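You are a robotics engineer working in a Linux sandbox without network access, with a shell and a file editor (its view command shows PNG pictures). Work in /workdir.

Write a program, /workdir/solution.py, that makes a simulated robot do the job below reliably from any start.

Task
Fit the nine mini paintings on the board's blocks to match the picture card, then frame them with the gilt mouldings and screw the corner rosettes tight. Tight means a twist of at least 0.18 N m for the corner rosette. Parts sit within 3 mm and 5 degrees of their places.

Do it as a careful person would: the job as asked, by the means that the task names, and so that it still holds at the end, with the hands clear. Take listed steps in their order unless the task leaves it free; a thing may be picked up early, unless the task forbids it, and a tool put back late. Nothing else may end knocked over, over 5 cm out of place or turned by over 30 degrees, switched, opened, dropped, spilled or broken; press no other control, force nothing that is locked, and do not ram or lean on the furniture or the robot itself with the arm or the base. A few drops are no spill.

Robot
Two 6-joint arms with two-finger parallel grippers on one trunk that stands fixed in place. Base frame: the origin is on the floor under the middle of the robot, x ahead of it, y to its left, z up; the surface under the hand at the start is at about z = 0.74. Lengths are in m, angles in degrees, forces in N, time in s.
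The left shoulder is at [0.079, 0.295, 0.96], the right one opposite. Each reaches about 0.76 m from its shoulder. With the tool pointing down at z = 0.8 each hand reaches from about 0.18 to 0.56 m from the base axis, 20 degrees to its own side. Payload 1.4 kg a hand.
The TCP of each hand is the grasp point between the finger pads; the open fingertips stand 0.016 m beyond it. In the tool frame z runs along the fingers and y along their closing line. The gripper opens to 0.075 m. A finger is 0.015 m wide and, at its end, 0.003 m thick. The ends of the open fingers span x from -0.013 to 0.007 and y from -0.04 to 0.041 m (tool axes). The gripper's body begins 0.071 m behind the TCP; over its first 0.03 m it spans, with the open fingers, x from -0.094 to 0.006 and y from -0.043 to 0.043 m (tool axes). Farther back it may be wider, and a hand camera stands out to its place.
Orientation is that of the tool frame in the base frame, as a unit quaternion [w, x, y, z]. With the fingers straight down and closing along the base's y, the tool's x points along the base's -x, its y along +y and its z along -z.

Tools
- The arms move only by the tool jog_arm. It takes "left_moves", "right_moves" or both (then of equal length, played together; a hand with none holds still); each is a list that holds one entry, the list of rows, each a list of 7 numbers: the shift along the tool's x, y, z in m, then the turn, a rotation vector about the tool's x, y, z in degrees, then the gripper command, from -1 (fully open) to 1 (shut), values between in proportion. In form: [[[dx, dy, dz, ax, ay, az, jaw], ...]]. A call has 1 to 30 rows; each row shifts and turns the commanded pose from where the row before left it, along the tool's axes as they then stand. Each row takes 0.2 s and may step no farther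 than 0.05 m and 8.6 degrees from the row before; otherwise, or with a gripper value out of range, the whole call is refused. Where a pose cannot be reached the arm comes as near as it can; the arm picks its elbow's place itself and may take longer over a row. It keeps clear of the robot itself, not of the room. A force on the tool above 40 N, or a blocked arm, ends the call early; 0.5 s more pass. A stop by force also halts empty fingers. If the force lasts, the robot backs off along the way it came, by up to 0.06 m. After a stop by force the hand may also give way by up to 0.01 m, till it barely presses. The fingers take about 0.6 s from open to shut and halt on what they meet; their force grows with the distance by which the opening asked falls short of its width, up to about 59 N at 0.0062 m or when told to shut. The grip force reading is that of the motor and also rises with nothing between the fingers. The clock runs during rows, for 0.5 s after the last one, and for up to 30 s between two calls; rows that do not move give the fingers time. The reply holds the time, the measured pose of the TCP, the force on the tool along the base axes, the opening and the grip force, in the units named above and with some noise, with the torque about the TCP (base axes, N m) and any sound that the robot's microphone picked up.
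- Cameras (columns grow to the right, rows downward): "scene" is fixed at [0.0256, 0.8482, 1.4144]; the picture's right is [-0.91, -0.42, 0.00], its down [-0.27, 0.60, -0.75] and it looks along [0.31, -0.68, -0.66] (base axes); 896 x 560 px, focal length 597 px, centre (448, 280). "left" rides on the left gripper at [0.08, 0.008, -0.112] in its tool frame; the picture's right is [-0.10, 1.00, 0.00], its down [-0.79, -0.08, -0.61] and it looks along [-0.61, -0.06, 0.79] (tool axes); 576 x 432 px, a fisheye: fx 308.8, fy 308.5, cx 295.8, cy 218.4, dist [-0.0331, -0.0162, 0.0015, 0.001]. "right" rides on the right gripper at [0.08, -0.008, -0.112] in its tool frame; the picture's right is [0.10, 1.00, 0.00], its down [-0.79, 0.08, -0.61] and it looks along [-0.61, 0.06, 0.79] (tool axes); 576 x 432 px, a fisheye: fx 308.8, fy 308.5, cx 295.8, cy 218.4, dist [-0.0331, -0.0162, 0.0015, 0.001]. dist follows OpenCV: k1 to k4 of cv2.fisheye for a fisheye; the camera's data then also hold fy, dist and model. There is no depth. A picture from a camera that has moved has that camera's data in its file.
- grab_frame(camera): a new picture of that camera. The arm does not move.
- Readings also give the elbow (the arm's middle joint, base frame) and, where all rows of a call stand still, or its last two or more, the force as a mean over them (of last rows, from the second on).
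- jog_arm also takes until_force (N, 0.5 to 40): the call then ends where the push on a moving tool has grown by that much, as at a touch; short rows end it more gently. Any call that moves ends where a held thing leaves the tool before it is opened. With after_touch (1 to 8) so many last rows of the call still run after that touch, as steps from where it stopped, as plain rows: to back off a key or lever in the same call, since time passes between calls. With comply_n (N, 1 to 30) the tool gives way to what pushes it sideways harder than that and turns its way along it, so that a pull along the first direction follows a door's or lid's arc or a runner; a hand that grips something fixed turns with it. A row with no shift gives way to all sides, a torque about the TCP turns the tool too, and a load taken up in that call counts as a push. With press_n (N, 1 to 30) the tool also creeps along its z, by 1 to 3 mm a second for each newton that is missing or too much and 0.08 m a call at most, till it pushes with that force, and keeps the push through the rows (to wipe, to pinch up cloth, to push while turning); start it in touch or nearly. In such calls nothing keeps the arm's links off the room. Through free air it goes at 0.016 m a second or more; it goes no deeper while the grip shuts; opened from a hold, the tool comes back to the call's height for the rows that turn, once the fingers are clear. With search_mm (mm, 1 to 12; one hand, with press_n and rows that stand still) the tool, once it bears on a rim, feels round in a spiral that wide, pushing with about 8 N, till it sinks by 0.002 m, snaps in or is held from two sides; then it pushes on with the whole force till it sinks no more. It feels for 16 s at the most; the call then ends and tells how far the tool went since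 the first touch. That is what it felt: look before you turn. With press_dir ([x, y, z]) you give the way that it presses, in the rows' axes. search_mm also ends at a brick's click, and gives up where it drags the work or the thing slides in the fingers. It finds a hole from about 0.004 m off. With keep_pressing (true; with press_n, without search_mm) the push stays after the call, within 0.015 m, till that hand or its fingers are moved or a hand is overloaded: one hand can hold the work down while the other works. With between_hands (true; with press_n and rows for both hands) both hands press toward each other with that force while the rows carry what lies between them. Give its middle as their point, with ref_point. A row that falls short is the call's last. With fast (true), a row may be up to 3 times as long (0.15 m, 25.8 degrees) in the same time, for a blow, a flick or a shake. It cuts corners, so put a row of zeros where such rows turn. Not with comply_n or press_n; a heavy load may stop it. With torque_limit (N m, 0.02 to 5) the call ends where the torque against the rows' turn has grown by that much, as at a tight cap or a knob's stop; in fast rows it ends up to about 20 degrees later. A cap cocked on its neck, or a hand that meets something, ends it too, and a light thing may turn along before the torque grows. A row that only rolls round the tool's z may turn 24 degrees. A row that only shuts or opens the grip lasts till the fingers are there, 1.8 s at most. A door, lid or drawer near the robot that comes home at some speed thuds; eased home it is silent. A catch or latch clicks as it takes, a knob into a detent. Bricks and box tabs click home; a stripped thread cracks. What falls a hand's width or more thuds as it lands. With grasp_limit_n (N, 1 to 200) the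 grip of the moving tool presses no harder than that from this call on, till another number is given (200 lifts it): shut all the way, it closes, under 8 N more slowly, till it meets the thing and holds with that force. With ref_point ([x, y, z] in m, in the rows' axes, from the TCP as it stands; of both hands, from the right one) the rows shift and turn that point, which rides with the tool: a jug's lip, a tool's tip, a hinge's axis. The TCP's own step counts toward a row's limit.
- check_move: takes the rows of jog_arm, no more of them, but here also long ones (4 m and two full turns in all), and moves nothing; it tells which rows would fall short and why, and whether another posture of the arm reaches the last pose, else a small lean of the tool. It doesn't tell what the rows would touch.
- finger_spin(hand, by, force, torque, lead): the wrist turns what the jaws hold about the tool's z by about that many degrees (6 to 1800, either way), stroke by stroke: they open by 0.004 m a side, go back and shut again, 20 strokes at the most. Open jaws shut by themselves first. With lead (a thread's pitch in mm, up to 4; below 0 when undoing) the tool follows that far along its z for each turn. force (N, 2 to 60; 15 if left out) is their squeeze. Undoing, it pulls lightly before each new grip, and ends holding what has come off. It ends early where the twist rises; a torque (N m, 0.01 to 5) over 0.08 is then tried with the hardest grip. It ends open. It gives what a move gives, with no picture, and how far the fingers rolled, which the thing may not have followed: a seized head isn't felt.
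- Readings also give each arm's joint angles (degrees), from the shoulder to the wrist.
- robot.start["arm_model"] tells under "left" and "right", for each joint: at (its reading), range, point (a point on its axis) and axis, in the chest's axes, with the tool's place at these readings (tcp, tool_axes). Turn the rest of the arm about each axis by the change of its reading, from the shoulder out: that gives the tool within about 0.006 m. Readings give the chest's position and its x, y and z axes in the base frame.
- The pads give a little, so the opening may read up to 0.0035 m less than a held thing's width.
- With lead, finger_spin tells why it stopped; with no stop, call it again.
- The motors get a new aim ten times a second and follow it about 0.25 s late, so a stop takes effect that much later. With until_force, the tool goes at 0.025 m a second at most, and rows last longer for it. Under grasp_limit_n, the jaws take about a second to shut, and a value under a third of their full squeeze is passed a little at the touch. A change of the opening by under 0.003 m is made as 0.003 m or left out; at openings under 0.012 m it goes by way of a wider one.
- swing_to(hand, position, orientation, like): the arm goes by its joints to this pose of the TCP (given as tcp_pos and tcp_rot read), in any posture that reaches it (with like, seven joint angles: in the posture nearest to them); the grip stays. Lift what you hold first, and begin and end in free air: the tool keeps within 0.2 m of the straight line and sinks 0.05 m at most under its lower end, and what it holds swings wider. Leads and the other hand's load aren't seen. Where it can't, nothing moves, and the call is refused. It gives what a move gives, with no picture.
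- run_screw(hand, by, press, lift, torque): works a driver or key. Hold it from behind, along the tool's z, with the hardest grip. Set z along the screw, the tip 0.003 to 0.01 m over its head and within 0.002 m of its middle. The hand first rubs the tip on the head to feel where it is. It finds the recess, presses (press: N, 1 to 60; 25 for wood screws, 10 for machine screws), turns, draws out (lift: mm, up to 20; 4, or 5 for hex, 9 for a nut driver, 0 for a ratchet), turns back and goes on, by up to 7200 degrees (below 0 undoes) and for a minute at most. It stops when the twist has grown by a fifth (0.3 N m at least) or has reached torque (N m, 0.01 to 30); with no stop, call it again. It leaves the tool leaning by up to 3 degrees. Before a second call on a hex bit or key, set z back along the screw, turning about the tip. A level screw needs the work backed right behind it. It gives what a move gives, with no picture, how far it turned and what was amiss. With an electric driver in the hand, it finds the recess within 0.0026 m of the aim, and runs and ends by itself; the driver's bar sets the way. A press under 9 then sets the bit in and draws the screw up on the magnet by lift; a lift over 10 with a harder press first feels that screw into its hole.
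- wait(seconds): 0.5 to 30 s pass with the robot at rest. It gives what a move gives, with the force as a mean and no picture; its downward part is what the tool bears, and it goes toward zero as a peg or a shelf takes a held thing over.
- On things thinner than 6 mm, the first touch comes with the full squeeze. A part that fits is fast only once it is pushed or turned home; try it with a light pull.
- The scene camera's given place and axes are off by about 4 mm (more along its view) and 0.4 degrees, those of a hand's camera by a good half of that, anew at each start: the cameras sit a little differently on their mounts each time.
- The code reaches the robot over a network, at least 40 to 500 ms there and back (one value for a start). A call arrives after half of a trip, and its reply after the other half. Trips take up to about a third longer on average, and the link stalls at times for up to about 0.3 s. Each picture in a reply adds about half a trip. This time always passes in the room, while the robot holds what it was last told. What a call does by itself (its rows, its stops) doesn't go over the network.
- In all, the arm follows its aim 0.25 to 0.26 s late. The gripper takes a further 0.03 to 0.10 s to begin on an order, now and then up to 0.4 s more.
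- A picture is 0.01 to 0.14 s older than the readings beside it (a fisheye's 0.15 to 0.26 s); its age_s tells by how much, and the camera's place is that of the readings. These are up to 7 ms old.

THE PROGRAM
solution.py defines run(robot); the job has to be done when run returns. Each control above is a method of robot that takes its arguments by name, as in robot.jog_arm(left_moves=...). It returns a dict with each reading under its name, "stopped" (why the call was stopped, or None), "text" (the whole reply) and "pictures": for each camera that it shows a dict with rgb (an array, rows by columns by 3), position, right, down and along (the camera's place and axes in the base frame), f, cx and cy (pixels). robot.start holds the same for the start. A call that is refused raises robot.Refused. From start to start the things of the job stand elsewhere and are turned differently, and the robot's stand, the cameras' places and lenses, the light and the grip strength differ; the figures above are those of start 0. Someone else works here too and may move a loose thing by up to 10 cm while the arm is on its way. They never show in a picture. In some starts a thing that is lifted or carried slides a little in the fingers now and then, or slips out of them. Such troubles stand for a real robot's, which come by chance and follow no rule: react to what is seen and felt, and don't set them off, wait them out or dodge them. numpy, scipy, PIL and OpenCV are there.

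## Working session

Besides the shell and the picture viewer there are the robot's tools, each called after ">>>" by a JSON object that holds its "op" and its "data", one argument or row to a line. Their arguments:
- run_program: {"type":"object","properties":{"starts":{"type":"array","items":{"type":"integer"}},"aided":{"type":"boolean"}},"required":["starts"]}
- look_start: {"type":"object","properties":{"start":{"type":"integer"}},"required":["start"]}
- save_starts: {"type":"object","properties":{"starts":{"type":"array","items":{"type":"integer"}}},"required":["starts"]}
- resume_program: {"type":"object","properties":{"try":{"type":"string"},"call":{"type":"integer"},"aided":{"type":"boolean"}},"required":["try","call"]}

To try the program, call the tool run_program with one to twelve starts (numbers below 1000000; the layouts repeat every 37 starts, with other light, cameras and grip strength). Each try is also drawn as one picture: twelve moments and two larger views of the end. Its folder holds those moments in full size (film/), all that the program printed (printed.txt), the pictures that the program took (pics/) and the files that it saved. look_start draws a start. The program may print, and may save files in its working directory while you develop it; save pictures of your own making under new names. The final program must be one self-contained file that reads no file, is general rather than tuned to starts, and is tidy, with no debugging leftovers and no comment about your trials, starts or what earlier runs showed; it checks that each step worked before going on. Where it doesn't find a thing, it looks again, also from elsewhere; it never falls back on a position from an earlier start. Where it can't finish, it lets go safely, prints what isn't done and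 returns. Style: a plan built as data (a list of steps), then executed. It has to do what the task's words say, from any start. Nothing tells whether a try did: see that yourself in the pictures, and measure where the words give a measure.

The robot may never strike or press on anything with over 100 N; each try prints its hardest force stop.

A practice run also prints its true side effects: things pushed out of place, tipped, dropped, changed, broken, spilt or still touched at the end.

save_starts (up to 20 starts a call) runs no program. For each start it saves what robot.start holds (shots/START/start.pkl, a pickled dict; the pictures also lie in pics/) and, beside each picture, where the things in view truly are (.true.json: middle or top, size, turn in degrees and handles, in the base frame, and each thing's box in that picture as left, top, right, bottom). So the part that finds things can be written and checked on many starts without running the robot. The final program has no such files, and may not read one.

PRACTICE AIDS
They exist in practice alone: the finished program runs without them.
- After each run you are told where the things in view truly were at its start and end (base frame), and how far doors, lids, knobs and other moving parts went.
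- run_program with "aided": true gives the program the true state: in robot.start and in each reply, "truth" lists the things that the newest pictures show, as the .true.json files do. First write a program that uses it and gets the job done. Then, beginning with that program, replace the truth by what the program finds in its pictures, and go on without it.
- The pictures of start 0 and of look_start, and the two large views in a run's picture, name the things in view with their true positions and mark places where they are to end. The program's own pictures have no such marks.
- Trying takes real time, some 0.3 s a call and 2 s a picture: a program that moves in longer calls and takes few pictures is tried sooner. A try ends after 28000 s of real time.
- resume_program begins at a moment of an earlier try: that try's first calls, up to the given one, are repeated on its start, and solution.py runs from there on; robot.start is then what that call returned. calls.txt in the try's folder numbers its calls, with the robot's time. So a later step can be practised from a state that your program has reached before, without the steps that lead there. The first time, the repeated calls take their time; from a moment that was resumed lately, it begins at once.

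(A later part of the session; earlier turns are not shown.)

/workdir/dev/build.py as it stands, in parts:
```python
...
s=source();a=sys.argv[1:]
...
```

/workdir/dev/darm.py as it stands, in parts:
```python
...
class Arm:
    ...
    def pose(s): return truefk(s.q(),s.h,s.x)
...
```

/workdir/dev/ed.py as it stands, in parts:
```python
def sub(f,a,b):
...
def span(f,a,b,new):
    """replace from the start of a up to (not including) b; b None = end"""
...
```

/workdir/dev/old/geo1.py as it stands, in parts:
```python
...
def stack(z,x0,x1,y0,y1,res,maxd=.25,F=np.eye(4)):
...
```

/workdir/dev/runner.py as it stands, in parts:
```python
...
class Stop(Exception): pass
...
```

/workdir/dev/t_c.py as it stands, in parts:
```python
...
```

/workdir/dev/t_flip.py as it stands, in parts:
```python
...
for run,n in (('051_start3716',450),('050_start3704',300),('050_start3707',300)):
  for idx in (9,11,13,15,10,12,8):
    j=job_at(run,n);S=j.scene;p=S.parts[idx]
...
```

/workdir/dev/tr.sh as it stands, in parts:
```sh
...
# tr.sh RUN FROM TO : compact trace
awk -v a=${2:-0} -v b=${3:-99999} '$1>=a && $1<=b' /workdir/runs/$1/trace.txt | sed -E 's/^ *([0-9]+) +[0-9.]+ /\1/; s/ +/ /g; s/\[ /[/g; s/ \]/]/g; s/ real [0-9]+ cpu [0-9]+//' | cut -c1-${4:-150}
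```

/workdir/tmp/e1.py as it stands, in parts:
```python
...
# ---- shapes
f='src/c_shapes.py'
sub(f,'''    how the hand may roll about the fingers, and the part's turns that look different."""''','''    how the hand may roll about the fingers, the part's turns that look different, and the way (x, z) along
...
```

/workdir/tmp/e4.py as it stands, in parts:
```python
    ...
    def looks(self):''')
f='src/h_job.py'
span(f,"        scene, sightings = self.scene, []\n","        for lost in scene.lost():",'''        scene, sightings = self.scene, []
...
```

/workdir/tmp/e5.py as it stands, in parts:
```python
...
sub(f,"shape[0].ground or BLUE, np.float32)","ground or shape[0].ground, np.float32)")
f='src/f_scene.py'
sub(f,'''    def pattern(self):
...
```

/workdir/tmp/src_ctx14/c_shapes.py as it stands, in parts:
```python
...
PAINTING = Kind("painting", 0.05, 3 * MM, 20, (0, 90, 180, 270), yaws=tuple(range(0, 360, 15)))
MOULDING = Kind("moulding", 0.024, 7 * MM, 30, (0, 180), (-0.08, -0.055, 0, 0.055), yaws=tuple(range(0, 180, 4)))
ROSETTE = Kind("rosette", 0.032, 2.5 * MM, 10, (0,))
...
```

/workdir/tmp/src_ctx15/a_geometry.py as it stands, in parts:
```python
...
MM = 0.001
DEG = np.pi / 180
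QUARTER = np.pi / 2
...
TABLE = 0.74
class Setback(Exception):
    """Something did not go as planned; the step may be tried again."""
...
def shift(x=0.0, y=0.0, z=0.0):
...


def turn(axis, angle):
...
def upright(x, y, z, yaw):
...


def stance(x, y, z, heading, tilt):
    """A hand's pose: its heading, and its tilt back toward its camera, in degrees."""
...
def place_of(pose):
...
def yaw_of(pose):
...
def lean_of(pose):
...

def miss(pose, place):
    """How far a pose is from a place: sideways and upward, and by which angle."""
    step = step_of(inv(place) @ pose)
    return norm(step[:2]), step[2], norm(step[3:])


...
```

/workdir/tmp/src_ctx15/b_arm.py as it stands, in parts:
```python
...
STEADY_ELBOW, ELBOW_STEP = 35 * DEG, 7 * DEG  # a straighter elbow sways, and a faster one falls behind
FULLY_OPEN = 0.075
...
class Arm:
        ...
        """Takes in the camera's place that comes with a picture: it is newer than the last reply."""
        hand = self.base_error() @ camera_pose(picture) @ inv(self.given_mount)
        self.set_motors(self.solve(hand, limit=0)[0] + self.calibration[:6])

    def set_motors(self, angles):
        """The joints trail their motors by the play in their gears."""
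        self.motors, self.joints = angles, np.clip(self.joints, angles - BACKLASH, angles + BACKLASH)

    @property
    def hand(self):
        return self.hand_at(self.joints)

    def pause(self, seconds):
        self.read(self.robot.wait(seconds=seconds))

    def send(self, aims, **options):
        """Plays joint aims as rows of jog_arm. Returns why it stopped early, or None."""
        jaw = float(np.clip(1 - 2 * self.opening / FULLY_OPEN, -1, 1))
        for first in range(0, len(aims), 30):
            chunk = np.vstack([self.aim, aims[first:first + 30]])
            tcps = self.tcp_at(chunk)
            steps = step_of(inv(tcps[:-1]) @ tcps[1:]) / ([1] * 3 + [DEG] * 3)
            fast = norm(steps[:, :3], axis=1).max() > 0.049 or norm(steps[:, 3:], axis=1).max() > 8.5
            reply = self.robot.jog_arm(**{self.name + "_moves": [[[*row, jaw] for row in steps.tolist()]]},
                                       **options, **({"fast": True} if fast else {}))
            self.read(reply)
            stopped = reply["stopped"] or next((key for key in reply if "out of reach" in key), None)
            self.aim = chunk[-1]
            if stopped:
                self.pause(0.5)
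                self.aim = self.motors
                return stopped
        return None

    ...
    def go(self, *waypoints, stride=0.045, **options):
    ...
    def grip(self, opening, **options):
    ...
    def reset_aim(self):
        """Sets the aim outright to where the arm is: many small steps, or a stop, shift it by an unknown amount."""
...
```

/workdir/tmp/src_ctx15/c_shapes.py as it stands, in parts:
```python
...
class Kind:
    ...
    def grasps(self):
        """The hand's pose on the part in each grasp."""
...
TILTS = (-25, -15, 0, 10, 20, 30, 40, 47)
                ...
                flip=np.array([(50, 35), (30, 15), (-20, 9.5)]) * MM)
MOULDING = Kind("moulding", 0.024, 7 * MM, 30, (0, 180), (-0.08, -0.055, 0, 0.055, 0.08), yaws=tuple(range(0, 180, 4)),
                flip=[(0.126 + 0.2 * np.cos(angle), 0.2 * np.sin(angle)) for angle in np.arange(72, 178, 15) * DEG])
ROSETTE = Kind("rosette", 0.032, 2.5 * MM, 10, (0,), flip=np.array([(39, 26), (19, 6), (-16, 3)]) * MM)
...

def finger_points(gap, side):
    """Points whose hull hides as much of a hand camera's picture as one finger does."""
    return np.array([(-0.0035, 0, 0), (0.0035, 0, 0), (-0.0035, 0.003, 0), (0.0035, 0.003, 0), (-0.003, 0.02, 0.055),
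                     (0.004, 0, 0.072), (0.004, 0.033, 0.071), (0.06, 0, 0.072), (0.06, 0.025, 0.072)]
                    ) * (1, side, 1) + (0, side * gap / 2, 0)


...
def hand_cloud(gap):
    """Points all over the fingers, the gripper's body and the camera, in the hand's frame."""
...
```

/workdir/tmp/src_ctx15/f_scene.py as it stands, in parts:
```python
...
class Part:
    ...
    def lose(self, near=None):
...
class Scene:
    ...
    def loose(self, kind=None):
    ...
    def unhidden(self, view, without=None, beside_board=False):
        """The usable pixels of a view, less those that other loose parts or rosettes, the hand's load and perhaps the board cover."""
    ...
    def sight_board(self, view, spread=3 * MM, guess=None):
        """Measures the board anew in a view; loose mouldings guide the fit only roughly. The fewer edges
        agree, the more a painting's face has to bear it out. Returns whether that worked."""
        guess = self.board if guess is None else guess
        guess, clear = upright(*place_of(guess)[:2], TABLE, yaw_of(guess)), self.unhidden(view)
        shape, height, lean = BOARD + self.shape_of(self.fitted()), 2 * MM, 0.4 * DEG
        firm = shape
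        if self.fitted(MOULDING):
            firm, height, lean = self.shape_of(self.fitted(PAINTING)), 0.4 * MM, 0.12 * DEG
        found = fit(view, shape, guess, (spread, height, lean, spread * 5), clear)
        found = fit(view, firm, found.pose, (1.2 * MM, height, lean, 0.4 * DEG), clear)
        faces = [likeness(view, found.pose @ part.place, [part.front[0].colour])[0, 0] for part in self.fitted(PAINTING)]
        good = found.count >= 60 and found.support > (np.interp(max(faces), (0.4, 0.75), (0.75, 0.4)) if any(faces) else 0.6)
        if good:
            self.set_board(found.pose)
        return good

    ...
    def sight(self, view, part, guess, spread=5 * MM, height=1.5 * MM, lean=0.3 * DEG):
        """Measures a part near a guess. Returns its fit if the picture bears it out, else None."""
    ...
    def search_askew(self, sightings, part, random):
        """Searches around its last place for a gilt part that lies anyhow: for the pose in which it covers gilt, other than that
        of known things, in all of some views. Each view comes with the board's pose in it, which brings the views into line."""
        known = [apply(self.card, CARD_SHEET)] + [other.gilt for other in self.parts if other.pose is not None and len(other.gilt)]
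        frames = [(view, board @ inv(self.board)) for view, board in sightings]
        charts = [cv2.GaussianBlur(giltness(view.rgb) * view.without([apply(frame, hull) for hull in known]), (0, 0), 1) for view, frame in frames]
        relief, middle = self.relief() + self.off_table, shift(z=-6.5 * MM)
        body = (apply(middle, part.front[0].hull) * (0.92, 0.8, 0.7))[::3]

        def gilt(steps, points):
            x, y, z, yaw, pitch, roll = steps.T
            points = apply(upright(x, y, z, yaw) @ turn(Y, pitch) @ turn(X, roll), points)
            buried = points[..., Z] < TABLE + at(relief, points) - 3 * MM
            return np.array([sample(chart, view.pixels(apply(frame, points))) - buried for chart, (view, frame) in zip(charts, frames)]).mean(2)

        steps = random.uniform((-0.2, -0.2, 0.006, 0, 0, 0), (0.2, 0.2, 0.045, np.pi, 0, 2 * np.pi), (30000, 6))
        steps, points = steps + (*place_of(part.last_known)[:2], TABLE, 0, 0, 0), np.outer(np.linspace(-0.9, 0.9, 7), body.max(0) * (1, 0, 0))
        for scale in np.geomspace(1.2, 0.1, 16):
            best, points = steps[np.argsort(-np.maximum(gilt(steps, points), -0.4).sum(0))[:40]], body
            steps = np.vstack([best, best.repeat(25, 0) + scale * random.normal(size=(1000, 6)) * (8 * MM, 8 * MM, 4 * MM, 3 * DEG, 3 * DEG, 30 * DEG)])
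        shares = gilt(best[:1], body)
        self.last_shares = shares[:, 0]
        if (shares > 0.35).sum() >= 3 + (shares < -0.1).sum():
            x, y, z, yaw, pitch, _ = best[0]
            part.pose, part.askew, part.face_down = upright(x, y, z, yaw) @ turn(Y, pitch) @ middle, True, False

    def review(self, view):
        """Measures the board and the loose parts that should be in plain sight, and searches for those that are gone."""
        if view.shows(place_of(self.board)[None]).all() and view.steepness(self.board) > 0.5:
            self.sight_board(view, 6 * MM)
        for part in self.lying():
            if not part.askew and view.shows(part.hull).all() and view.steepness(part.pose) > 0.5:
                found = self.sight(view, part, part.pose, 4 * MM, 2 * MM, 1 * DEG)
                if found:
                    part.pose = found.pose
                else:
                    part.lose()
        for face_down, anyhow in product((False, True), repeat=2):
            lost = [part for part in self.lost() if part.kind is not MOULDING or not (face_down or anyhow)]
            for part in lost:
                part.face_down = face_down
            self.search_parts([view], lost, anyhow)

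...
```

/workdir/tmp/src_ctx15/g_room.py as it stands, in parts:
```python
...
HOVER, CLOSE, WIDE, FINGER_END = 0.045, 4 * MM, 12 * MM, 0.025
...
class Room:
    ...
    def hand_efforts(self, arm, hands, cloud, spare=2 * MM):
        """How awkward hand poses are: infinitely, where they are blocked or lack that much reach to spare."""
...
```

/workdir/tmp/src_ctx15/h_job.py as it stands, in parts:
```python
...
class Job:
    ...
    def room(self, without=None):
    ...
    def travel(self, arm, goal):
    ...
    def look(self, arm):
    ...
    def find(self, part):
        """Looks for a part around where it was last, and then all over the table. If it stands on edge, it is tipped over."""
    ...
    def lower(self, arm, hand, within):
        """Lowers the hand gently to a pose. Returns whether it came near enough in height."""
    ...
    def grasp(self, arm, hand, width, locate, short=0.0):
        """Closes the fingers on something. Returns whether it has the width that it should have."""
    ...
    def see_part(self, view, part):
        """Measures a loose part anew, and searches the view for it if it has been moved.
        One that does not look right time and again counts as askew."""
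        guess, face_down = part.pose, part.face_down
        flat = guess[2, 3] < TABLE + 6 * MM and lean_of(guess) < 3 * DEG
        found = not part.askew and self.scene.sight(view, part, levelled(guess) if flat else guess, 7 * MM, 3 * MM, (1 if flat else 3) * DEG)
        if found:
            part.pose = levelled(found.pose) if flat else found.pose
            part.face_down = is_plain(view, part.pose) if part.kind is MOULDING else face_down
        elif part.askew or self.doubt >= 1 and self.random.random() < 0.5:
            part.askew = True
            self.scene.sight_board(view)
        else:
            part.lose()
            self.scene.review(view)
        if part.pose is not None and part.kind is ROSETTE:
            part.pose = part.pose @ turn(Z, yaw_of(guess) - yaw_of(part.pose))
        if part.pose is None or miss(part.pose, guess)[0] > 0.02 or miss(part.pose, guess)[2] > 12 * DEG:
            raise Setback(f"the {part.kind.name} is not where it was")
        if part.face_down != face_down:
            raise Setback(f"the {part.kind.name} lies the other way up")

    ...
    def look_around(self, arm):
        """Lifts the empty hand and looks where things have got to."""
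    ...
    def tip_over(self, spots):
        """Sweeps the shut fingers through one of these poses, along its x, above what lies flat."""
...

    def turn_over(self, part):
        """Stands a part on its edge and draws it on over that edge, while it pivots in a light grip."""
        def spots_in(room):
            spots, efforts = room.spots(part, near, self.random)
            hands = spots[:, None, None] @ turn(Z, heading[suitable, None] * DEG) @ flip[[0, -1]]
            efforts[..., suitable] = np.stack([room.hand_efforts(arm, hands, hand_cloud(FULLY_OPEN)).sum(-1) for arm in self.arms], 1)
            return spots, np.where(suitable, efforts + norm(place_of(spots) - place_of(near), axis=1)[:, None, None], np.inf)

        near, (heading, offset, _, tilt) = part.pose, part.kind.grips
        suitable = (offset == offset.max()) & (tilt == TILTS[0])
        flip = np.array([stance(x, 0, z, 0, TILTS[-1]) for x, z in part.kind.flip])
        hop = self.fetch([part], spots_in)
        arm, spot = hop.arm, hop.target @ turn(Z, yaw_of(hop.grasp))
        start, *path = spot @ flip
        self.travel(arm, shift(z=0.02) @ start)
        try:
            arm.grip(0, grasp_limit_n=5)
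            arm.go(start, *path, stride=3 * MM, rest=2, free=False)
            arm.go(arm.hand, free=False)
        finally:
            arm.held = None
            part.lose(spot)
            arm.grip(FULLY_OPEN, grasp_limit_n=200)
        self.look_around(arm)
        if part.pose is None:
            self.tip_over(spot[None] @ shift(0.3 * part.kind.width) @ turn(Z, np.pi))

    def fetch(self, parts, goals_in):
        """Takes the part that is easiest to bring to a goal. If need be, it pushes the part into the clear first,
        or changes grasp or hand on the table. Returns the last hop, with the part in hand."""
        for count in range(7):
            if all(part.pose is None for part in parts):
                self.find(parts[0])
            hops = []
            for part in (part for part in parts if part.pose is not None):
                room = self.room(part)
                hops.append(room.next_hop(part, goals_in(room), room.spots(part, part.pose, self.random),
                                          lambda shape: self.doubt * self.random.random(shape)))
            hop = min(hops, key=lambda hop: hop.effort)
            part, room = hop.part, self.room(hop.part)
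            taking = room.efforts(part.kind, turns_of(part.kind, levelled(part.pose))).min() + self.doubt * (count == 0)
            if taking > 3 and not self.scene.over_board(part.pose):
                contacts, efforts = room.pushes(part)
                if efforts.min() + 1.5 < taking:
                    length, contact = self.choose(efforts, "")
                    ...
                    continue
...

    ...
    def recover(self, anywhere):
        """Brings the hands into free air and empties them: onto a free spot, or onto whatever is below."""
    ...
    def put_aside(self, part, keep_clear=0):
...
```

```bash
cd /workdir/dev; python - <<'E'
from ed import *
sub('src/b_arm.py','''        if stopped:
            raise Setback(stopped)
        if free and self.joints[2] > STEADY_ELBOW:''','''        if stopped and free and "blocked" in stopped and norm(self.force) < 5 and abs(self.joints - path[-1]).max() < 6 * DEG:
            self.reset_aim()  # a joint that merely sags
        elif stopped:
            raise Setback(stopped)
        elif free and self.joints[2] > STEADY_ELBOW:''')
sub('src/f_scene.py','''    @property
    def gilt(self):''','''    @property
    def lies_flat(self):
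        return self.pose[2, 3] < TABLE + 6 * MM and lean_of(self.pose) < 3 * DEG

    @property
    def gilt(self):''')
sub('src/f_scene.py','''                found = self.sight(view, part, part.pose, 4 * MM, 2 * MM, 1 * DEG)
''','''                found = self.sight(view, part, on_table(part.pose) if part.lies_flat else part.pose, 5 * MM, 1.5 * MM, 0.5 * DEG)
''')
sub('src/f_scene.py','''        guess = self.board if guess is None else guess
        guess, clear = upright(*place_of(guess)[:2], TABLE, yaw_of(guess)), self.unhidden(view)
''','''        guess, clear = on_table(self.board if guess is None else guess), self.unhidden(view)
''')
sub('src/a_geometry.py','''def miss(pose''','''def on_table(pose):
    return upright(*place_of(pose)[:2], TABLE, yaw_of(pose))


def miss(pose''')
sub('src/h_job.py','''        guess, face_down = part.pose, part.face_down
        flat = guess[2, 3] < TABLE + 6 * MM and lean_of(guess) < 3 * DEG
''','''        guess, face_down, flat = part.pose, part.face_down, part.lies_flat
''')
span('src/h_job.py','    def turn_over(self, part):','    def fetch(self','''    def take_along(self, part, suitable, hands):
        """Takes a part in a suitable grasp, bound for a spot around which the hand can take the poses given for that grasp."""
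        def spots_in(room):
            spots, efforts = room.spots(part, near, self.random)
            efforts[..., suitable] = np.stack([room.hand_efforts(arm, spots[:, None, None] @ hands, cloud).sum(-1) for arm in self.arms], 1)
            return spots, np.where(suitable, efforts + norm(place_of(spots) - place_of(near), axis=1)[:, None, None], np.inf)

        near, cloud = part.pose, np.vstack([hand_cloud(FULLY_OPEN), WRIST_POINT])
        return self.fetch([part], spots_in)

    def flip(self, part):
        """Stands a painting or rosette on its edge and draws it on over that edge, while it pivots in a light grip."""
        heading, _, _, tilt = part.kind.grips
        suitable, way = tilt == TILTS[0], np.array([stance(x, 0, z, 0, TILTS[-1]) for x, z in part.kind.flip])
        hop = self.take_along(part, suitable, turn(Z, heading[suitable, None] * DEG) @ way[[0, -1]])
        arm, spot = hop.arm, hop.target @ turn(Z, yaw_of(hop.grasp))
        start, *path = spot @ way
        self.travel(arm, shift(z=0.02) @ start)
        try:
            arm.grip(0, grasp_limit_n=5)
            arm.go(start, *path, stride=3 * MM, rest=2, free=False)
            arm.go(arm.hand, free=False)
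        finally:
            arm.held = None
            part.lose(spot)
            arm.grip(FULLY_OPEN, grasp_limit_n=200)
        self.look_around(arm)
        if part.pose is None:
            self.tip_over(spot[None] @ shift(0.3 * part.kind.width) @ turn(Z, np.pi))

    def roll(self, part):
        """Stands a moulding on its outer side with the hand leaning far over, and then tips it on toward where the hand was."""
        _, offset, _, tilt = part.kind.grips
        suitable = (offset == 0) & (tilt == 0)
        hop = self.take_along(part, suitable, ON_ITS_SIDE @ part.kind.grasps[suitable, None])
        arm, hand = hop.arm, hop.target @ ON_ITS_SIDE @ hop.grasp
        self.travel(arm, shift(z=HOVER) @ hand)
        arm.go(shift(z=0.015) @ hand, stride=0.015)
        self.lower(arm, hand, 5 * MM)
        arm.held = None
        part.lose(hop.target)
        arm.grip(part.kind.width + 7 * MM)
        arm.go(arm.hand @ shift(z=0.025), stride=4 * MM, free=False)
        arm.go(shift(z=HOVER) @ arm.hand, stride=0.015)
        self.tip_over(hop.target[None] @ turn(Z, QUARTER))

    def turn_over(self, part):
        (self.roll if part.kind is MOULDING else self.flip)(part)

''')
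sub('src/c_shapes.py''',''', yaws=tuple(range(0, 180, 4)),
                flip=[(0.126 + 0.2 * np.cos(angle), 0.2 * np.sin(angle)) for angle in np.arange(72, 178, 15) * DEG])''',''', yaws=tuple(range(0, 180, 4)))''')
sub('src/c_shapes.py','''SUNK = ''','''ON_ITS_SIDE = shift(z=0.013) @ turn(X, -70 * DEG) @ shift(z=-MOULDING.depth)  # a moulding that will tip onto its outer side
SUNK = ''')
sub('src/c_shapes.py','''def finger_points''','''WRIST_POINT = (0.044, 0, 0.28)


def finger_points''')
sub('src/f_scene.py','''        self.last_shares = shares[:, 0]
''','')
E
cat > p_roll.py <<'E'
"""rolls mouldings over again and again"""
import numpy as np, runner
def patch(G,job,R):
    Job=G['JobClass'];log=G['log']
    def truth(): return [(np.round(x['centre'],3).tolist(),x.get('tilt')) for x in R.truth if 'mould' in x['name']]
    otip=Job.tip_over
    def tip(s,p):
        a=min(s.arms,key=lambda a:np.linalg.norm(a.hand[:2,3]-p[0][:2,3]));s.look(a);log('BEFORE TIP',truth());otip(s,p);log('AFTER TIP',truth())
    Job.tip_over=tip
    def execute(job,plan):
        G['attempt'](job,'survey',job.survey);S=job.scene
        for k in range(7):
            p=S.loose(G['MOULDING'])[k%4]
            def act():
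                if p.pose is None: job.find(p)
                if p.askew: return job.put_aside(p)
                p.face_down=False;os=G['is_plain'];G['is_plain']=lambda v,T:False
                try: job.turn_over(p)
                finally: G['is_plain']=os
            if not G['attempt'](job,'roll',act): G['attempt'](job,'recover',lambda:job.recover(False))
        raise runner.Stop()
    G['execute']=execute
E
cd ..; python dev/build.py dev - p_roll; cd dev; sed -i 's/for idx in (9,11,13,15,10,12,8)/for idx in (9,11,10,8)/' t_flip.py; python t_flip.py | grep -v spots
```

```text
2264 lines
051_start3716 9 moulding hop right e0.2 True [ 0.4 -0.2  0.7] [ 0.5 -0.4  0.7] grasp [0. 0. 7. 0. 0. 0.]
051_start3716 11 moulding hop right e2.6 False [ 0.6 -0.1  0.7] [ 0.6 -0.3  0.7] grasp [-53.5   0.    7.4   0.  -30.    0. ]
051_start3716 10 rosette hop right e0.6 True [ 0.4 -0.3  0.7] [ 0.4 -0.3  0.7] grasp [-1.3  0.   2.8  0.  25.   0. ]
050_start3704 9 moulding hop right e5.0 False [ 0.6 -0.3  0.7] [0.5 0.3 0.7] grasp [-52.8   0.    8.    0.  -47.    0. ]
050_start3704 11 moulding hop right e6.2 False [ 0.5 -0.4  0.7] [0.4 0.2 0.7] grasp [ 52.8  -0.    8.   71.8  -0.  165.1]
050_start3704 10 rosette hop right e0.7 True [ 0.4 -0.3  0.7] [ 0.6 -0.1  0.7] grasp [-1.3  0.   2.8  0.  25.   0. ]
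050_start3704 8 push
050_start3707 9 moulding hop right e3.7 False [ 0.5 -0.2  0.7] [0.3 0.3 0.7] grasp [-53.1   0.    7.7   0.  -40.    0. ]
050_start3707 11 moulding hop right e2.0 True [ 0.5 -0.4  0.7] [ 0.5 -0.4  0.7] grasp [  0.   0.   7.   0.   0. 180.]
050_start3707 10 rosette hop right e0.6 True [ 0.5 -0.3  0.7] [ 0.6 -0.4  0.7] grasp [-1.3  0.   2.8  0.  25.   0. ]
050_start3707 8 painting hop left e0.5 True [0.4 0.4 0.7] [0.4 0.4 0.7] grasp [ -0.   -1.3   3.3 -19.6  19.6  88.4]
```

>>> {"op": "run_program", "data": {
  "starts": [3706,3729,3731],
  "aided": true
}}

```text
start 3706: the program ran to its end; ended at 544 s after 296 calls; force stops 0; side effects: none; picture: runs/053_start3706/film.png
truly, at the start (base frame, m): mounting board middle [0.428, 0.094, 0.757], turned -17.0 degrees; mini painting middle [0.423, 0.527, 0.746], turned -89.0 degrees; mini painting middle [0.215, 0.188, 0.746], turned 92.0 degrees; mini painting middle [0.628, 0.414, 0.746], turned 73.0 degrees; mini painting middle [0.49, 0.431, 0.746], turned 122.0 degrees; mini painting middle [0.315, 0.507, 0.746], turned -173.0 degrees; mini painting middle [0.268, 0.302, 0.746], turned 151.0 degrees; mini painting middle [0.367, 0.378, 0.746], turned -3.0 degrees; mini painting middle [0.537, 0.326, 0.746], turned -141.0 degrees; mini painting middle [0.362, 0.306, 0.746], turned 5.0 degrees; gilt moulding middle [0.352, -0.1, 0.747], turned -1.0 degrees; gilt moulding middle [0.401, -0.152, 0.747], turned -178.0 degrees; gilt moulding middle [0.38, -0.202, 0.747], turned -180.0 degrees; gilt moulding middle [0.408, -0.251, 0.747], turned -4.0 degrees; corner rosette middle [0.27, -0.319, 0.746], turned -41.0 degrees; corner rosette middle [0.57, -0.305, 0.746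], turned 79.0 degrees
truly, at the end (base frame, m): mounting board middle [0.428, 0.094, 0.757], turned -17.0 degrees; mini painting middle [0.423, 0.527, 0.746], turned -89.0 degrees; mini painting middle [0.215, 0.188, 0.746], turned 92.0 degrees; mini painting middle [0.628, 0.414, 0.746], turned 73.0 degrees; mini painting middle [0.49, 0.431, 0.746], turned 122.0 degrees; mini painting middle [0.315, 0.507, 0.746], turned -173.0 degrees; mini painting middle [0.268, 0.302, 0.746], turned 151.0 degrees; mini painting middle [0.367, 0.378, 0.746], turned -3.0 degrees; mini painting middle [0.537, 0.326, 0.746], turned -141.0 degrees; mini painting middle [0.362, 0.306, 0.746], turned 5.0 degrees; gilt moulding middle [0.399, -0.397, 0.747], turned -33.0 degrees; gilt moulding middle [0.447, -0.132, 0.747], turned -14.0 degrees; gilt moulding middle [0.645, -0.323, 0.747], turned -61.0 degrees; gilt moulding middle [0.431, -0.233, 0.747], turned -3.0 degrees; corner rosette middle [0.27, -0.319, 0.746], turned -41.0 degrees; corner rosette middle [0.57, -0.305, 0.746], turned 79.0 degrees
dev stop

start 3729: the program ran to its end; ended at 464 s after 241 calls; force stops 0; side effects: nine side0 is still touched; picture: runs/053_start3729/film.png
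truly, at the start (base frame, m): mounting board middle [0.465, 0.132, 0.757], turned -92.0 degrees; mini painting middle [0.484, 0.557, 0.746], turned 77.0 degrees; mini painting middle [0.341, 0.319, 0.746], turned -141.0 degrees; mini painting middle [0.477, 0.358, 0.746], turned -146.0 degrees; mini painting middle [0.665, 0.345, 0.746], turned 5.0 degrees; mini painting middle [0.71, 0.446, 0.746], turned -107.0 degrees; mini painting middle [0.391, 0.482, 0.746], turned 114.0 degrees; mini painting middle [0.582, 0.355, 0.746], turned -149.0 degrees; mini painting middle [0.653, 0.09, 0.746], turned -72.0 degrees; mini painting middle [0.657, 0.193, 0.746], turned -53.0 degrees; gilt moulding middle [0.486, -0.04, 0.747], turned 2.0 degrees; gilt moulding middle [0.435, -0.1, 0.747], turned 177.0 degrees; gilt moulding middle [0.477, -0.151, 0.747], turned 180.0 degrees; gilt moulding middle [0.475, -0.198, 0.747], turned 1.0 degrees; corner rosette middle [0.305, -0.202, 0.746], turned 112.0 degrees; corner rosette middle [0.434, -0.368, 0.746], turned 20.0 degrees
truly, at the end (base frame, m): mounting board middle [0.465, 0.132, 0.757], turned -92.0 degrees; mini painting middle [0.484, 0.557, 0.746], turned 77.0 degrees; mini painting middle [0.477, 0.358, 0.746], turned -146.0 degrees; mini painting middle [0.665, 0.345, 0.746], turned 5.0 degrees; mini painting middle [0.71, 0.446, 0.746], turned -107.0 degrees; mini painting middle [0.391, 0.482, 0.746], turned 114.0 degrees; mini painting middle [0.582, 0.355, 0.746], turned -149.0 degrees; mini painting middle [0.653, 0.09, 0.746], turned -72.0 degrees; mini painting middle [0.657, 0.193, 0.746], turned -53.0 degrees; gilt moulding middle [0.403, -0.317, 0.768], turned -114.0 degrees; gilt moulding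 middle [0.513, -0.092, 0.747], turned 173.0 degrees; gilt moulding middle [0.643, -0.234, 0.747], turned -102.0 degrees; gilt moulding middle [0.439, -0.367, 0.762], turned -58.0 degrees; corner rosette middle [0.305, -0.202, 0.746], turned 112.0 degrees; corner rosette middle [0.434, -0.368, 0.746], turned 20.0 degrees; corner rosette middle [0.574, -0.279, 0.746], turned -25.0 degrees
roll: the moulding is not where it was
roll: stopped in row 5 (right hand): the held thing left the tool; the commanded pose is now the measured one
roll: the spot on the table is not free
recover: the spot on the table is not free
roll: the moulding is not where it was
recover: the spot on the table is not free
dev stop

start 3731: the program ran to its end; ended at 477 s after 251 calls; force stops 0; side effects: none; picture: runs/053_start3731/film.png
truly, at the start (base frame, m): mounting board middle [0.52, 0.091, 0.757], turned -88.0 degrees; mini painting middle [0.358, 0.27, 0.746], turned -104.0 degrees; mini painting middle [0.552, 0.393, 0.746], turned 8.0 degrees; mini painting middle [0.678, 0.34, 0.746], turned -23.0 degrees; mini painting middle [0.478, 0.539, 0.746], turned 128.0 degrees; mini painting middle [0.336, 0.467, 0.746], turned 52.0 degrees; mini painting middle [0.432, 0.284, 0.746], turned -87.0 degrees; mini painting middle [0.351, 0.372, 0.746], turned 87.0 degrees; mini painting middle [0.659, 0.503, 0.746], turned -75.0 degrees; mini painting middle [0.462, 0.386, 0.746], turned 6.0 degrees; gilt moulding middle [0.492, -0.098, 0.747], turned 178.0 degrees; gilt moulding middle [0.519, -0.163, 0.747], turned 175.0 degrees; gilt moulding middle [0.445, -0.218, 0.747], turned 0.0 degrees; gilt moulding middle [0.531, -0.268, 0.747], turned -1.0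 degrees; corner rosette middle [0.528, -0.36, 0.746], turned 102.0 degrees; corner rosette middle [0.651, -0.377, 0.746], turned 61.0 degrees
truly, at the end (base frame, m): mounting board middle [0.52, 0.091, 0.757], turned -88.0 degrees; mini painting middle [0.358, 0.27, 0.746], turned -104.0 degrees; mini painting middle [0.552, 0.393, 0.746], turned 8.0 degrees; mini painting middle [0.678, 0.34, 0.746], turned -23.0 degrees; mini painting middle [0.478, 0.539, 0.746], turned 128.0 degrees; mini painting middle [0.336, 0.467, 0.746], turned 52.0 degrees; mini painting middle [0.432, 0.284, 0.746], turned -87.0 degrees; mini painting middle [0.351, 0.372, 0.746], turned 87.0 degrees; mini painting middle [0.659, 0.503, 0.746], turned -75.0 degrees; mini painting middle [0.462, 0.386, 0.746], turned 6.0 degrees; gilt moulding middle [0.348, -0.391, 0.753], turned -66.0 degrees; gilt moulding middle [0.503, -0.112, 0.747], turned -32.0 degrees; gilt moulding middle [0.444, -0.242, 0.747], turned 2.0 degrees; gilt moulding middle [0.472, -0.428, 0.752], turned -22.0 degrees; corner rosette middle [0.528, -0.36, 0.746], turned 102.0 degrees; corner rosette middle [0.651, -0.377, 0.746], turned 61.0 degrees
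roll: the spot on the table is not free
recover: the spot on the table is not free
roll: the moulding is not where it was
roll: the spot on the table is not free
recover: the spot on the table is not free
roll: the moulding is not where it was
roll: the moulding is not where it was
dev stop
```

```bash
cd /workdir; for s in 3706 3729 3731; do echo == $s; grep -v " sight \|get_to_know\|survey" runs/053_start$s/trace.txt | sed -E 's/^ *([0-9]+) +[0-9.]+ /\1/; s/ +/ /g; s/ real [0-9]+ cpu [0-9]+//' | cut -c1-175 | grep -v "grasp gap\|===== \|lower.*True"; done
```

```text
== 3706
73 turn_over moulding (0.351 -0.099 0.740 h178 t0)
73 take right moulding 9 from (0.351 -0.099 0.747 h-2 t0) to (0.406 -0.386 0.747 h-49 t0) final e0.3
85 see_load [-0.6 -6.7] p0.4 s0.99
92 BEFORE TIP [([0.419, -0.38, 0.747], 0), ([0.401, -0.152, 0.747], 0), ([0.38, -0.202, 0.747], 0), ([0.408, -0.251, 0.747], 0)]
92 tip_over (0.406 -0.386 0.740 h-139 t0)
98 AFTER TIP [([0.412, -0.386, 0.747], 0), ([0.401, -0.152, 0.747], 0), ([0.38, -0.202, 0.747], 0), ([0.408, -0.251, 0.747], 0)]
98 turn_over None False
98 turn_over moulding (0.410 -0.251 0.743 h176 t0)
98 take right moulding 11 from (0.410 -0.251 0.750 h-4 t0) to (0.381 -0.275 0.747 h-15 t0) final e0.1
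107 see_load [ 0.9 -6.4] p0.3 s1.00
114 BEFORE TIP [([0.412, -0.384, 0.747], 0), ([0.401, -0.152, 0.747], 0), ([0.38, -0.202, 0.747], 0), ([0.394, -0.265, 0.747], 0)]
114 tip_over (0.381 -0.275 0.740 h-105 t0)
119 AFTER TIP [([0.412, -0.384, 0.747], 0), ([0.401, -0.152, 0.747], 0), ([0.38, -0.202, 0.747], 0), ([0.394, -0.265, 0.747], 0)]
119 turn_over None False
119 turn_over moulding (0.382 -0.201 0.739 h-0 t0)
119 take right moulding 13 from (0.382 -0.201 0.746 h-0 t10) to (0.325 -0.046 0.747 h156 t10) stage e2.1
128 see_load [-0.6 -6.2] p10.3 s0.95
128 lay_down (0.325 -0.046 0.740 h156 t0)
130 see_load -
136 take right moulding 13 from (0.326 -0.045 0.747 h-24 t0) to (0.535 -0.233 0.747 h-25 t0) final e0.2
149 see_load [ 0.4 -6.4] p-0.3 s1.00
156 BEFORE TIP [([0.412, -0.384, 0.747], 0), ([0.401, -0.152, 0.747], 0), ([0.546, -0.218, 0.747], 0), ([0.396, -0.265, 0.747], 0)]
156 tip_over (0.535 -0.233 0.740 h-115 t0)
161 AFTER TIP [([0.412, -0.384, 0.747], 0), ([0.401, -0.152, 0.747], 0), ([0.545, -0.22, 0.747], 0), ([0.396, -0.265, 0.747], 0)]
161 turn_over (0.396 -0.267 0.738 h167 t-0) False
161 turn_over moulding (0.400 -0.151 0.739 h1 t0)
161 take right moulding 15 from (0.345 -0.152 0.746 h1 t10) to (0.331 -0.119 0.747 h-45 t10) stage e1.7
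174 see_load [ 51.6 -17.6] p10.6 s0.88
174 lay_down (0.370 -0.157 0.740 h-45 t0)
176 see_load [ 51.4 -17.9] p10.8 s0.86
182 take right moulding 15 from (0.371 -0.157 0.747 h135 t0) to (0.389 -0.087 0.747 h-17 t0) final e0.1
194 see_load [ 0.2 -7.7] p-0.4 s1.00
201 BEFORE TIP [([0.412, -0.384, 0.747], 0), ([0.404, -0.07, 0.747], 0), ([0.555, -0.213, 0.747], 0), ([0.396, -0.265, 0.747], 0)]
201 tip_over (0.389 -0.087 0.740 h-107 t0)
208 AFTER TIP [([0.412, -0.384, 0.747], 0), ([0.447, -0.132, 0.747], 0), ([0.555, -0.213, 0.747], 0), ([0.396, -0.265, 0.747], 0)]
208 turn_over (0.447 -0.132 0.742 h166 t0) False
208 turn_over moulding (0.412 -0.385 0.738 h131 t-0)
208 take right moulding 9 from (0.412 -0.385 0.745 h-49 t0) to (0.387 -0.412 0.747 h-33 t0) final e0.1
218 see_load [ 0.7 -6.7] p0.0 s1.00
225 BEFORE TIP [([0.399, -0.397, 0.747], 0), ([0.447, -0.132, 0.747], 0), ([0.555, -0.213, 0.747], 0), ([0.396, -0.265, 0.747], 0)]
225 tip_over (0.387 -0.412 0.740 h-123 t0)
230 AFTER TIP [([0.399, -0.397, 0.747], 0), ([0.447, -0.132, 0.747], 0), ([0.555, -0.213, 0.747], 0), ([0.396, -0.265, 0.747], 0)]
230 turn_over None False
230 turn_over moulding (0.549 -0.222 0.739 h155 t0)
230 take right moulding 11 from (0.500 -0.199 0.746 h-25 t10) to (0.395 -0.208 0.747 h1 t10) stage e1.9
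243 see_load [ 51.1 -18.6] p10.8 s0.89
243 lay_down (0.449 -0.207 0.740 h-179 t0)
245 see_load [ 50.9 -18.6] p11.0 s0.93
251 take right moulding 11 from (0.450 -0.206 0.748 h1 t0) to (0.634 -0.330 0.747 h-61 t0) final e0.2
261 see_load [ 0.1 -6.3] p0.4 s1.00
268 BEFORE TIP [([0.399, -0.397, 0.747], 0), ([0.447, -0.132, 0.747], 0), ([0.647, -0.321, 0.747], 0), ([0.396, -0.265, 0.747], 0)]
268 tip_over (0.634 -0.330 0.740 h-151 t0)
274 AFTER TIP [([0.399, -0.397, 0.747], 0), ([0.447, -0.132, 0.747], 0), ([0.645, -0.323, 0.747], 0), ([0.396, -0.265, 0.747], 0)]
274 turn_over (0.397 -0.399 0.739 h146 t0) False
274 turn_over moulding (0.396 -0.267 0.738 h167 t-0)
274 take right moulding 13 from (0.396 -0.267 0.745 h-13 t0) to (0.427 -0.247 0.747 h-4 t0) final e0.1
284 see_load [-0.3 -5.4] p0.3 s1.00
291 BEFORE TIP [([0.399, -0.397, 0.747], 0), ([0.447, -0.132, 0.747], 0), ([0.645, -0.323, 0.747], 0), ([0.431, -0.233, 0.747], 0)]
291 tip_over (0.427 -0.247 0.740 h-94 t0)
296 AFTER TIP [([0.399, -0.397, 0.747], 0), ([0.447, -0.132, 0.747], 0), ([0.645, -0.323, 0.747], 0), ([0.431, -0.233, 0.747], 0)]
296 turn_over None False
296 STOPPED
296 END pics 79
== 3729
70 turn_over moulding (0.436 -0.100 0.738 h-4 t-0)
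70 take left moulding 9 from (0.382 -0.097 0.745 h-4 t10) to (0.304 0.093 0.747 h-90 t10) stage e2.3
75 SETBACK Setback('the moulding is not where it was')
81 turn_over moulding (0.489 -0.042 0.736 h-178 t0)
81 take right moulding 11 from (0.435 -0.044 0.743 h2 t10) to (0.428 -0.284 0.747 h-18 t10) stage e2.4
92 see_load [ 52.6 -15.9] p9.6 s0.90
92 lay_down (0.480 -0.301 0.740 h162 t0)
94 see_load [ 52.3 -16.5] p10.2 s0.91
100 take right moulding 11 from (0.482 -0.301 0.748 h-18 t0) to (0.527 -0.339 0.747 h-31 t0) final e0.3
109 see_load [-0.3 -7.4] p0.6 s1.00
116 BEFORE TIP [([0.531, -0.326, 0.747], 0), ([0.515, -0.089, 0.747], 0), ([0.477, -0.151, 0.747], 0), ([0.475, -0.198, 0.747], 0)]
116 tip_over (0.527 -0.339 0.740 h-121 t0)
121 AFTER TIP [([0.531, -0.327, 0.747], 0), ([0.515, -0.089, 0.747], 0), ([0.477, -0.151, 0.747], 0), ([0.475, -0.198, 0.747], 0)]
121 turn_over None False
121 turn_over moulding (0.479 -0.198 0.738 h-179 t-0)
121 take right moulding 13 from (0.479 -0.198 0.745 h1 t0) to (0.509 -0.339 0.747 h-23 t0) final e0.2
136 see_load [-0.9 -6.6] p0.3 s1.00
144 BEFORE TIP [([0.531, -0.327, 0.747], 0), ([0.515, -0.089, 0.747], 0), ([0.477, -0.151, 0.747], 0), ([0.494, -0.373, 0.802], 162)]
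144 tip_over (0.509 -0.339 0.740 h-113 t0)
149 AFTER TIP [([0.531, -0.328, 0.747], 0), ([0.515, -0.089, 0.747], 0), ([0.477, -0.151, 0.747], 0), ([0.511, -0.375, 0.758], 5)]
149 turn_over None False
149 turn_over moulding (0.478 -0.151 0.739 h-0 t-0)
149 take right moulding 15 from (0.478 -0.151 0.746 h-0 t0) to (0.636 -0.233 0.747 h78 t0) final e0.2
163 see_load [ 0.3 -6.8] p0.5 s1.00
170 BEFORE TIP [([0.53, -0.328, 0.747], 0), ([0.515, -0.089, 0.747], 0), ([0.647, -0.235, 0.747], 0), ([0.511, -0.375, 0.758], 5)]
170 tip_over (0.636 -0.233 0.740 h168 t0)
176 AFTER TIP [([0.53, -0.328, 0.747], 0), ([0.515, -0.089, 0.747], 0), ([0.643, -0.234, 0.747], 0), ([0.511, -0.375, 0.758], 5)]
176 turn_over None False
176 turn_over moulding (0.515 -0.090 0.742 h-3 t0)
176 take right moulding 9 from (0.460 -0.087 0.749 h-3 t0) to (0.527 -0.136 0.747 h131 t0) stage e1.7
189 ! jog_arm [('stopped', 'stopped in row 5 (right hand): the held thing left the tool; the commanded pose is now the measured one')]
190 SETBACK Setback('stopped in row 5 (right hand): the held thing left the tool; the commanded pose is now the measured one')
196 turn_over moulding (0.535 -0.335 0.737 h149 t0)
196 take right moulding 11 from (0.583 -0.364 0.744 h-31 t20) to (0.375 -0.383 0.747 h-111 t20) stage e2.0
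210 see_load -
210 lay_down (0.394 -0.330 0.740 h69 t0)
212 see_load -
215 lower [ 5.6 -0.2 11.8 -0.2 -0.2 0.4] False
215 SETBACK Setback('the spot on the table is not free')
222 see_load -
222 lay_down (0.401 -0.327 0.740 h65 t0)
224 see_load -
227 lower [ 5.4 -2.6 11.8 -0.6 -0.3 0.4] False
227 SETBACK Setback('the spot on the table is not free')
227 turn_over moulding (0.514 -0.385 0.740 h83 t0)
227 take right moulding 13 from (0.514 -0.385 0.747 h-97 t0) to (0.430 -0.267 0.747 h-50 t0) final e0.2
229 SETBACK Setback('the moulding is not where it was')
236 see_load -
236 lay_down (0.449 -0.182 0.740 h91 t0)
238 see_load -
241 lower [ 4.9 0.7 14.6 0.1 0.1 0.5] False
241 SETBACK Setback('the spot on the table is not free')
241 STOPPED
241 END pics 63
== 3731
74 turn_over moulding (0.495 -0.097 0.740 h-2 t-0)
74 take left moulding 9 from (0.441 -0.095 0.747 h-2 t30) to (0.324 0.070 0.747 h-67 t30) stage e2.9
86 see_load [ 43.4 -32.2] p29.9 s0.85
86 lay_down (0.345 0.021 0.740 h-67 t0)
88 see_load -
94 take right moulding 9 from (0.345 0.020 0.746 h113 t0) to (0.378 -0.374 0.747 h-59 t0) final e0.3
104 see_load [-0. -4.5] p1.0 s1.00
111 BEFORE TIP [([0.359, -0.394, 0.809], 73), ([0.519, -0.163, 0.747], 0), ([0.445, -0.218, 0.747], 0), ([0.531, -0.268, 0.747], 0)]
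111 tip_over (0.378 -0.374 0.740 h-149 t0)
117 AFTER TIP [([0.351, -0.388, 0.752], 90), ([0.519, -0.163, 0.747], 0), ([0.445, -0.218, 0.747], 0), ([0.531, -0.268, 0.747], 0)]
117 turn_over None False
117 turn_over moulding (0.536 -0.268 0.738 h179 t-0)
117 take right moulding 11 from (0.482 -0.267 0.745 h-1 t10) to (0.416 -0.435 0.747 h-16 t10) stage e2.1
126 see_load [ 51.3 -16.3] p10.5 s0.89
126 lay_down (0.468 -0.450 0.740 h164 t0)
128 see_load [ 50.9 -16.1] p10.8 s0.81
131 lower [ 9.6 0.9 20.2 0.3 -1.3 -0.3] False
131 SETBACK Setback('the spot on the table is not free')
138 see_load -
138 lay_down (0.462 -0.432 0.740 h154 t0)
140 see_load -
143 lower [10.8 1.8 18. 0.2 -1.2 -0.4] False
143 SETBACK Setback('the spot on the table is not free')
143 turn_over moulding (0.446 -0.218 0.739 h-180 t0)
143 take right moulding 13 from (0.446 -0.218 0.746 h0 t0) to (0.390 -0.374 0.747 h-50 t0) final e0.2
150 SETBACK Setback('the moulding is not where it was')
157 see_load -
157 lay_down (0.579 -0.227 0.740 h177 t0)
159 see_load -
165 turn_over moulding (0.523 -0.163 0.739 h-5 t-0)
165 take right moulding 15 from (0.468 -0.158 0.746 h-5 t10) to (0.441 -0.188 0.747 h45 t10) stage e1.7
176 see_load [ 51. -16.5] p10.4 s0.90
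176 lay_down (0.480 -0.149 0.740 h45 t0)
178 see_load -
181 lower [ 2.4 0.5 14.9 -0. 0.1 -0.1] False
181 SETBACK Setback('the spot on the table is not free')
188 see_load -
188 lay_down (0.477 -0.152 0.740 h27 t0)
190 see_load [ 51.1 -16.4] p10.7 s0.86
193 lower [ 3.7 -0.2 11.7 -0.2 -0.1 0.1] False
193 SETBACK Setback('the spot on the table is not free')
193 find moulding 9
197 find (0.474 -0.431 0.741 h151 t0) lean0 
197 turn_over moulding (0.474 -0.431 0.741 h151 t0)
197 take right moulding 9 from (0.426 -0.404 0.748 h-29 t10) to (0.331 -0.075 0.747 h100 t10) stage e3.4
201 SETBACK Setback('the moulding is not where it was')
208 see_load -
208 lay_down (0.449 -0.431 0.740 h-26 t0)
210 see_load -
216 turn_over moulding (0.580 -0.227 0.739 h177 t-0)
216 take right moulding 11 from (0.526 -0.224 0.747 h-3 t10) to (0.468 -0.272 0.747 h53 t10) stage e1.7
218 SETBACK Setback('the moulding is not where it was')
224 turn_over moulding (0.477 -0.147 0.738 h28 t0)
224 take right moulding 13 from (0.477 -0.147 0.745 h28 t0) to (0.489 -0.122 0.747 h148 t0) final e0.1
238 see_load [-0.9 -7.8] p0.0 s1.00
245 BEFORE TIP [([0.348, -0.391, 0.753], 80), ([0.504, -0.111, 0.747], 0), ([0.444, -0.242, 0.747], 0), ([0.472, -0.428, 0.752], 90)]
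245 tip_over (0.489 -0.122 0.740 h-122 t0)
251 AFTER TIP [([0.348, -0.391, 0.753], 80), ([0.503, -0.112, 0.747], 0), ([0.444, -0.242, 0.747], 0), ([0.472, -0.428, 0.752], 90)]
251 turn_over None False
251 STOPPED
251 END pics 69
```

```bash
cd /workdir; grep -h -B1 "BEFORE TIP" runs/053_*/trace.txt | grep lower | cut -c1-90; cd dev; python t_c.py 053_start3706 86 92; python t_c.py 053_start3706 108 114; python rv.py 053_start3731 104,111 2 1.0
```

```text
  88  204.3   lower [ 5.6  6.7  1.   1.5 -0.3  0.6] True
 110  239.4   lower [ 5.8 19.1  4.5  2.4 -0.7 -1.6] True
 152  304.2   lower [ 4.2 18.6  3.8  2.5  0.5  0.2] True
 197  374.2   lower [ 6.  14.   1.2  2.4 -0.4  3.8] True
 221  420.2   lower [ 0.8  7.2  2.1  0.9 -0.1 -0.8] True
 264  484.6   lower [ 2.6  6.9 -0.1  1.1 -0.4  0.8] True
 287  525.7   lower [ 2.  15.1  4.6  0.9 -0.2 -2. ] True
 112  248.0   lower [1.3 3.2 0.5 0.4 0.  0.3] True
 139  292.9   lower [ 3.3 16.2  2.8  2.7 -0.6  0.1] True
 166  344.8   lower [ 1.8 -3.1  0.  -0.5 -0.2 -0. ] True
 107  250.4   lower [2.9 5.8 0.6 1.4 0.3 1. ] True
 241  454.9   lower [-1.8 -5.2  0.6 -0.9  0.3  0.7] True
86 jog_arm right 14 {'fast': True} pos [0.3994, -0.4006, 0.8001] F [0.2, 0.1, -0.2] gap 0.023 gf 51.2  []
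87 jog_arm right 3 {} pos [0.3998, -0.4029, 0.773] F [0.4, 0.9, 0.6] gap 0.023 gf 51.0  []
88 jog_arm right 6 {} pos [0.4027, -0.4019, 0.7633] F [-0.4, -0.2, 1.6] gap 0.023 gf 51.6  []
89 jog_arm right 2 {} pos [0.4038, -0.4019, 0.7668] F [-1.1, -1.0, 2.0] gap 0.0308 gf 0.2  []
90 jog_arm right 8 {} pos [0.3896, -0.4227, 0.7759] F [0.4, 0.3, -0.2] gap 0.0309 gf 0.1  []
91 jog_arm right 4 {} pos [0.3916, -0.4253, 0.8207] F [0.7, 0.6, -0.9] gap 0.0309 gf 0.1  []
92 grab_frame {'camera': 'right'} []
108 jog_arm right 10 {'fast': True} pos [0.3843, -0.2928, 0.8004] F [-0.5, -0.6, 0.3] gap 0.023 gf 51.7  []
109 jog_arm right 3 {} pos [0.3846, -0.2935, 0.7748] F [-0.2, -0.4, 0.8] gap 0.023 gf 51.1  []
110 jog_arm right 6 {} pos [0.3892, -0.2917, 0.7764] F [-3.0, -1.0, 7.4] gap 0.0229 gf 50.7  []
111 jog_arm right 2 {} pos [0.3928, -0.2924, 0.7823] F [0.9, -1.3, 1.6] gap 0.0309 gf 0.1  []
112 jog_arm right 8 {} pos [0.3895, -0.3153, 0.7887] F [-0.1, 0.6, 0.7] gap 0.0309 gf 0.1  []
113 jog_arm right 4 {} pos [0.391, -0.317, 0.8295] F [1.0, -0.5, -0.8] gap 0.0309 gf 0.1  []
114 grab_frame {'camera': 'right'} []
```

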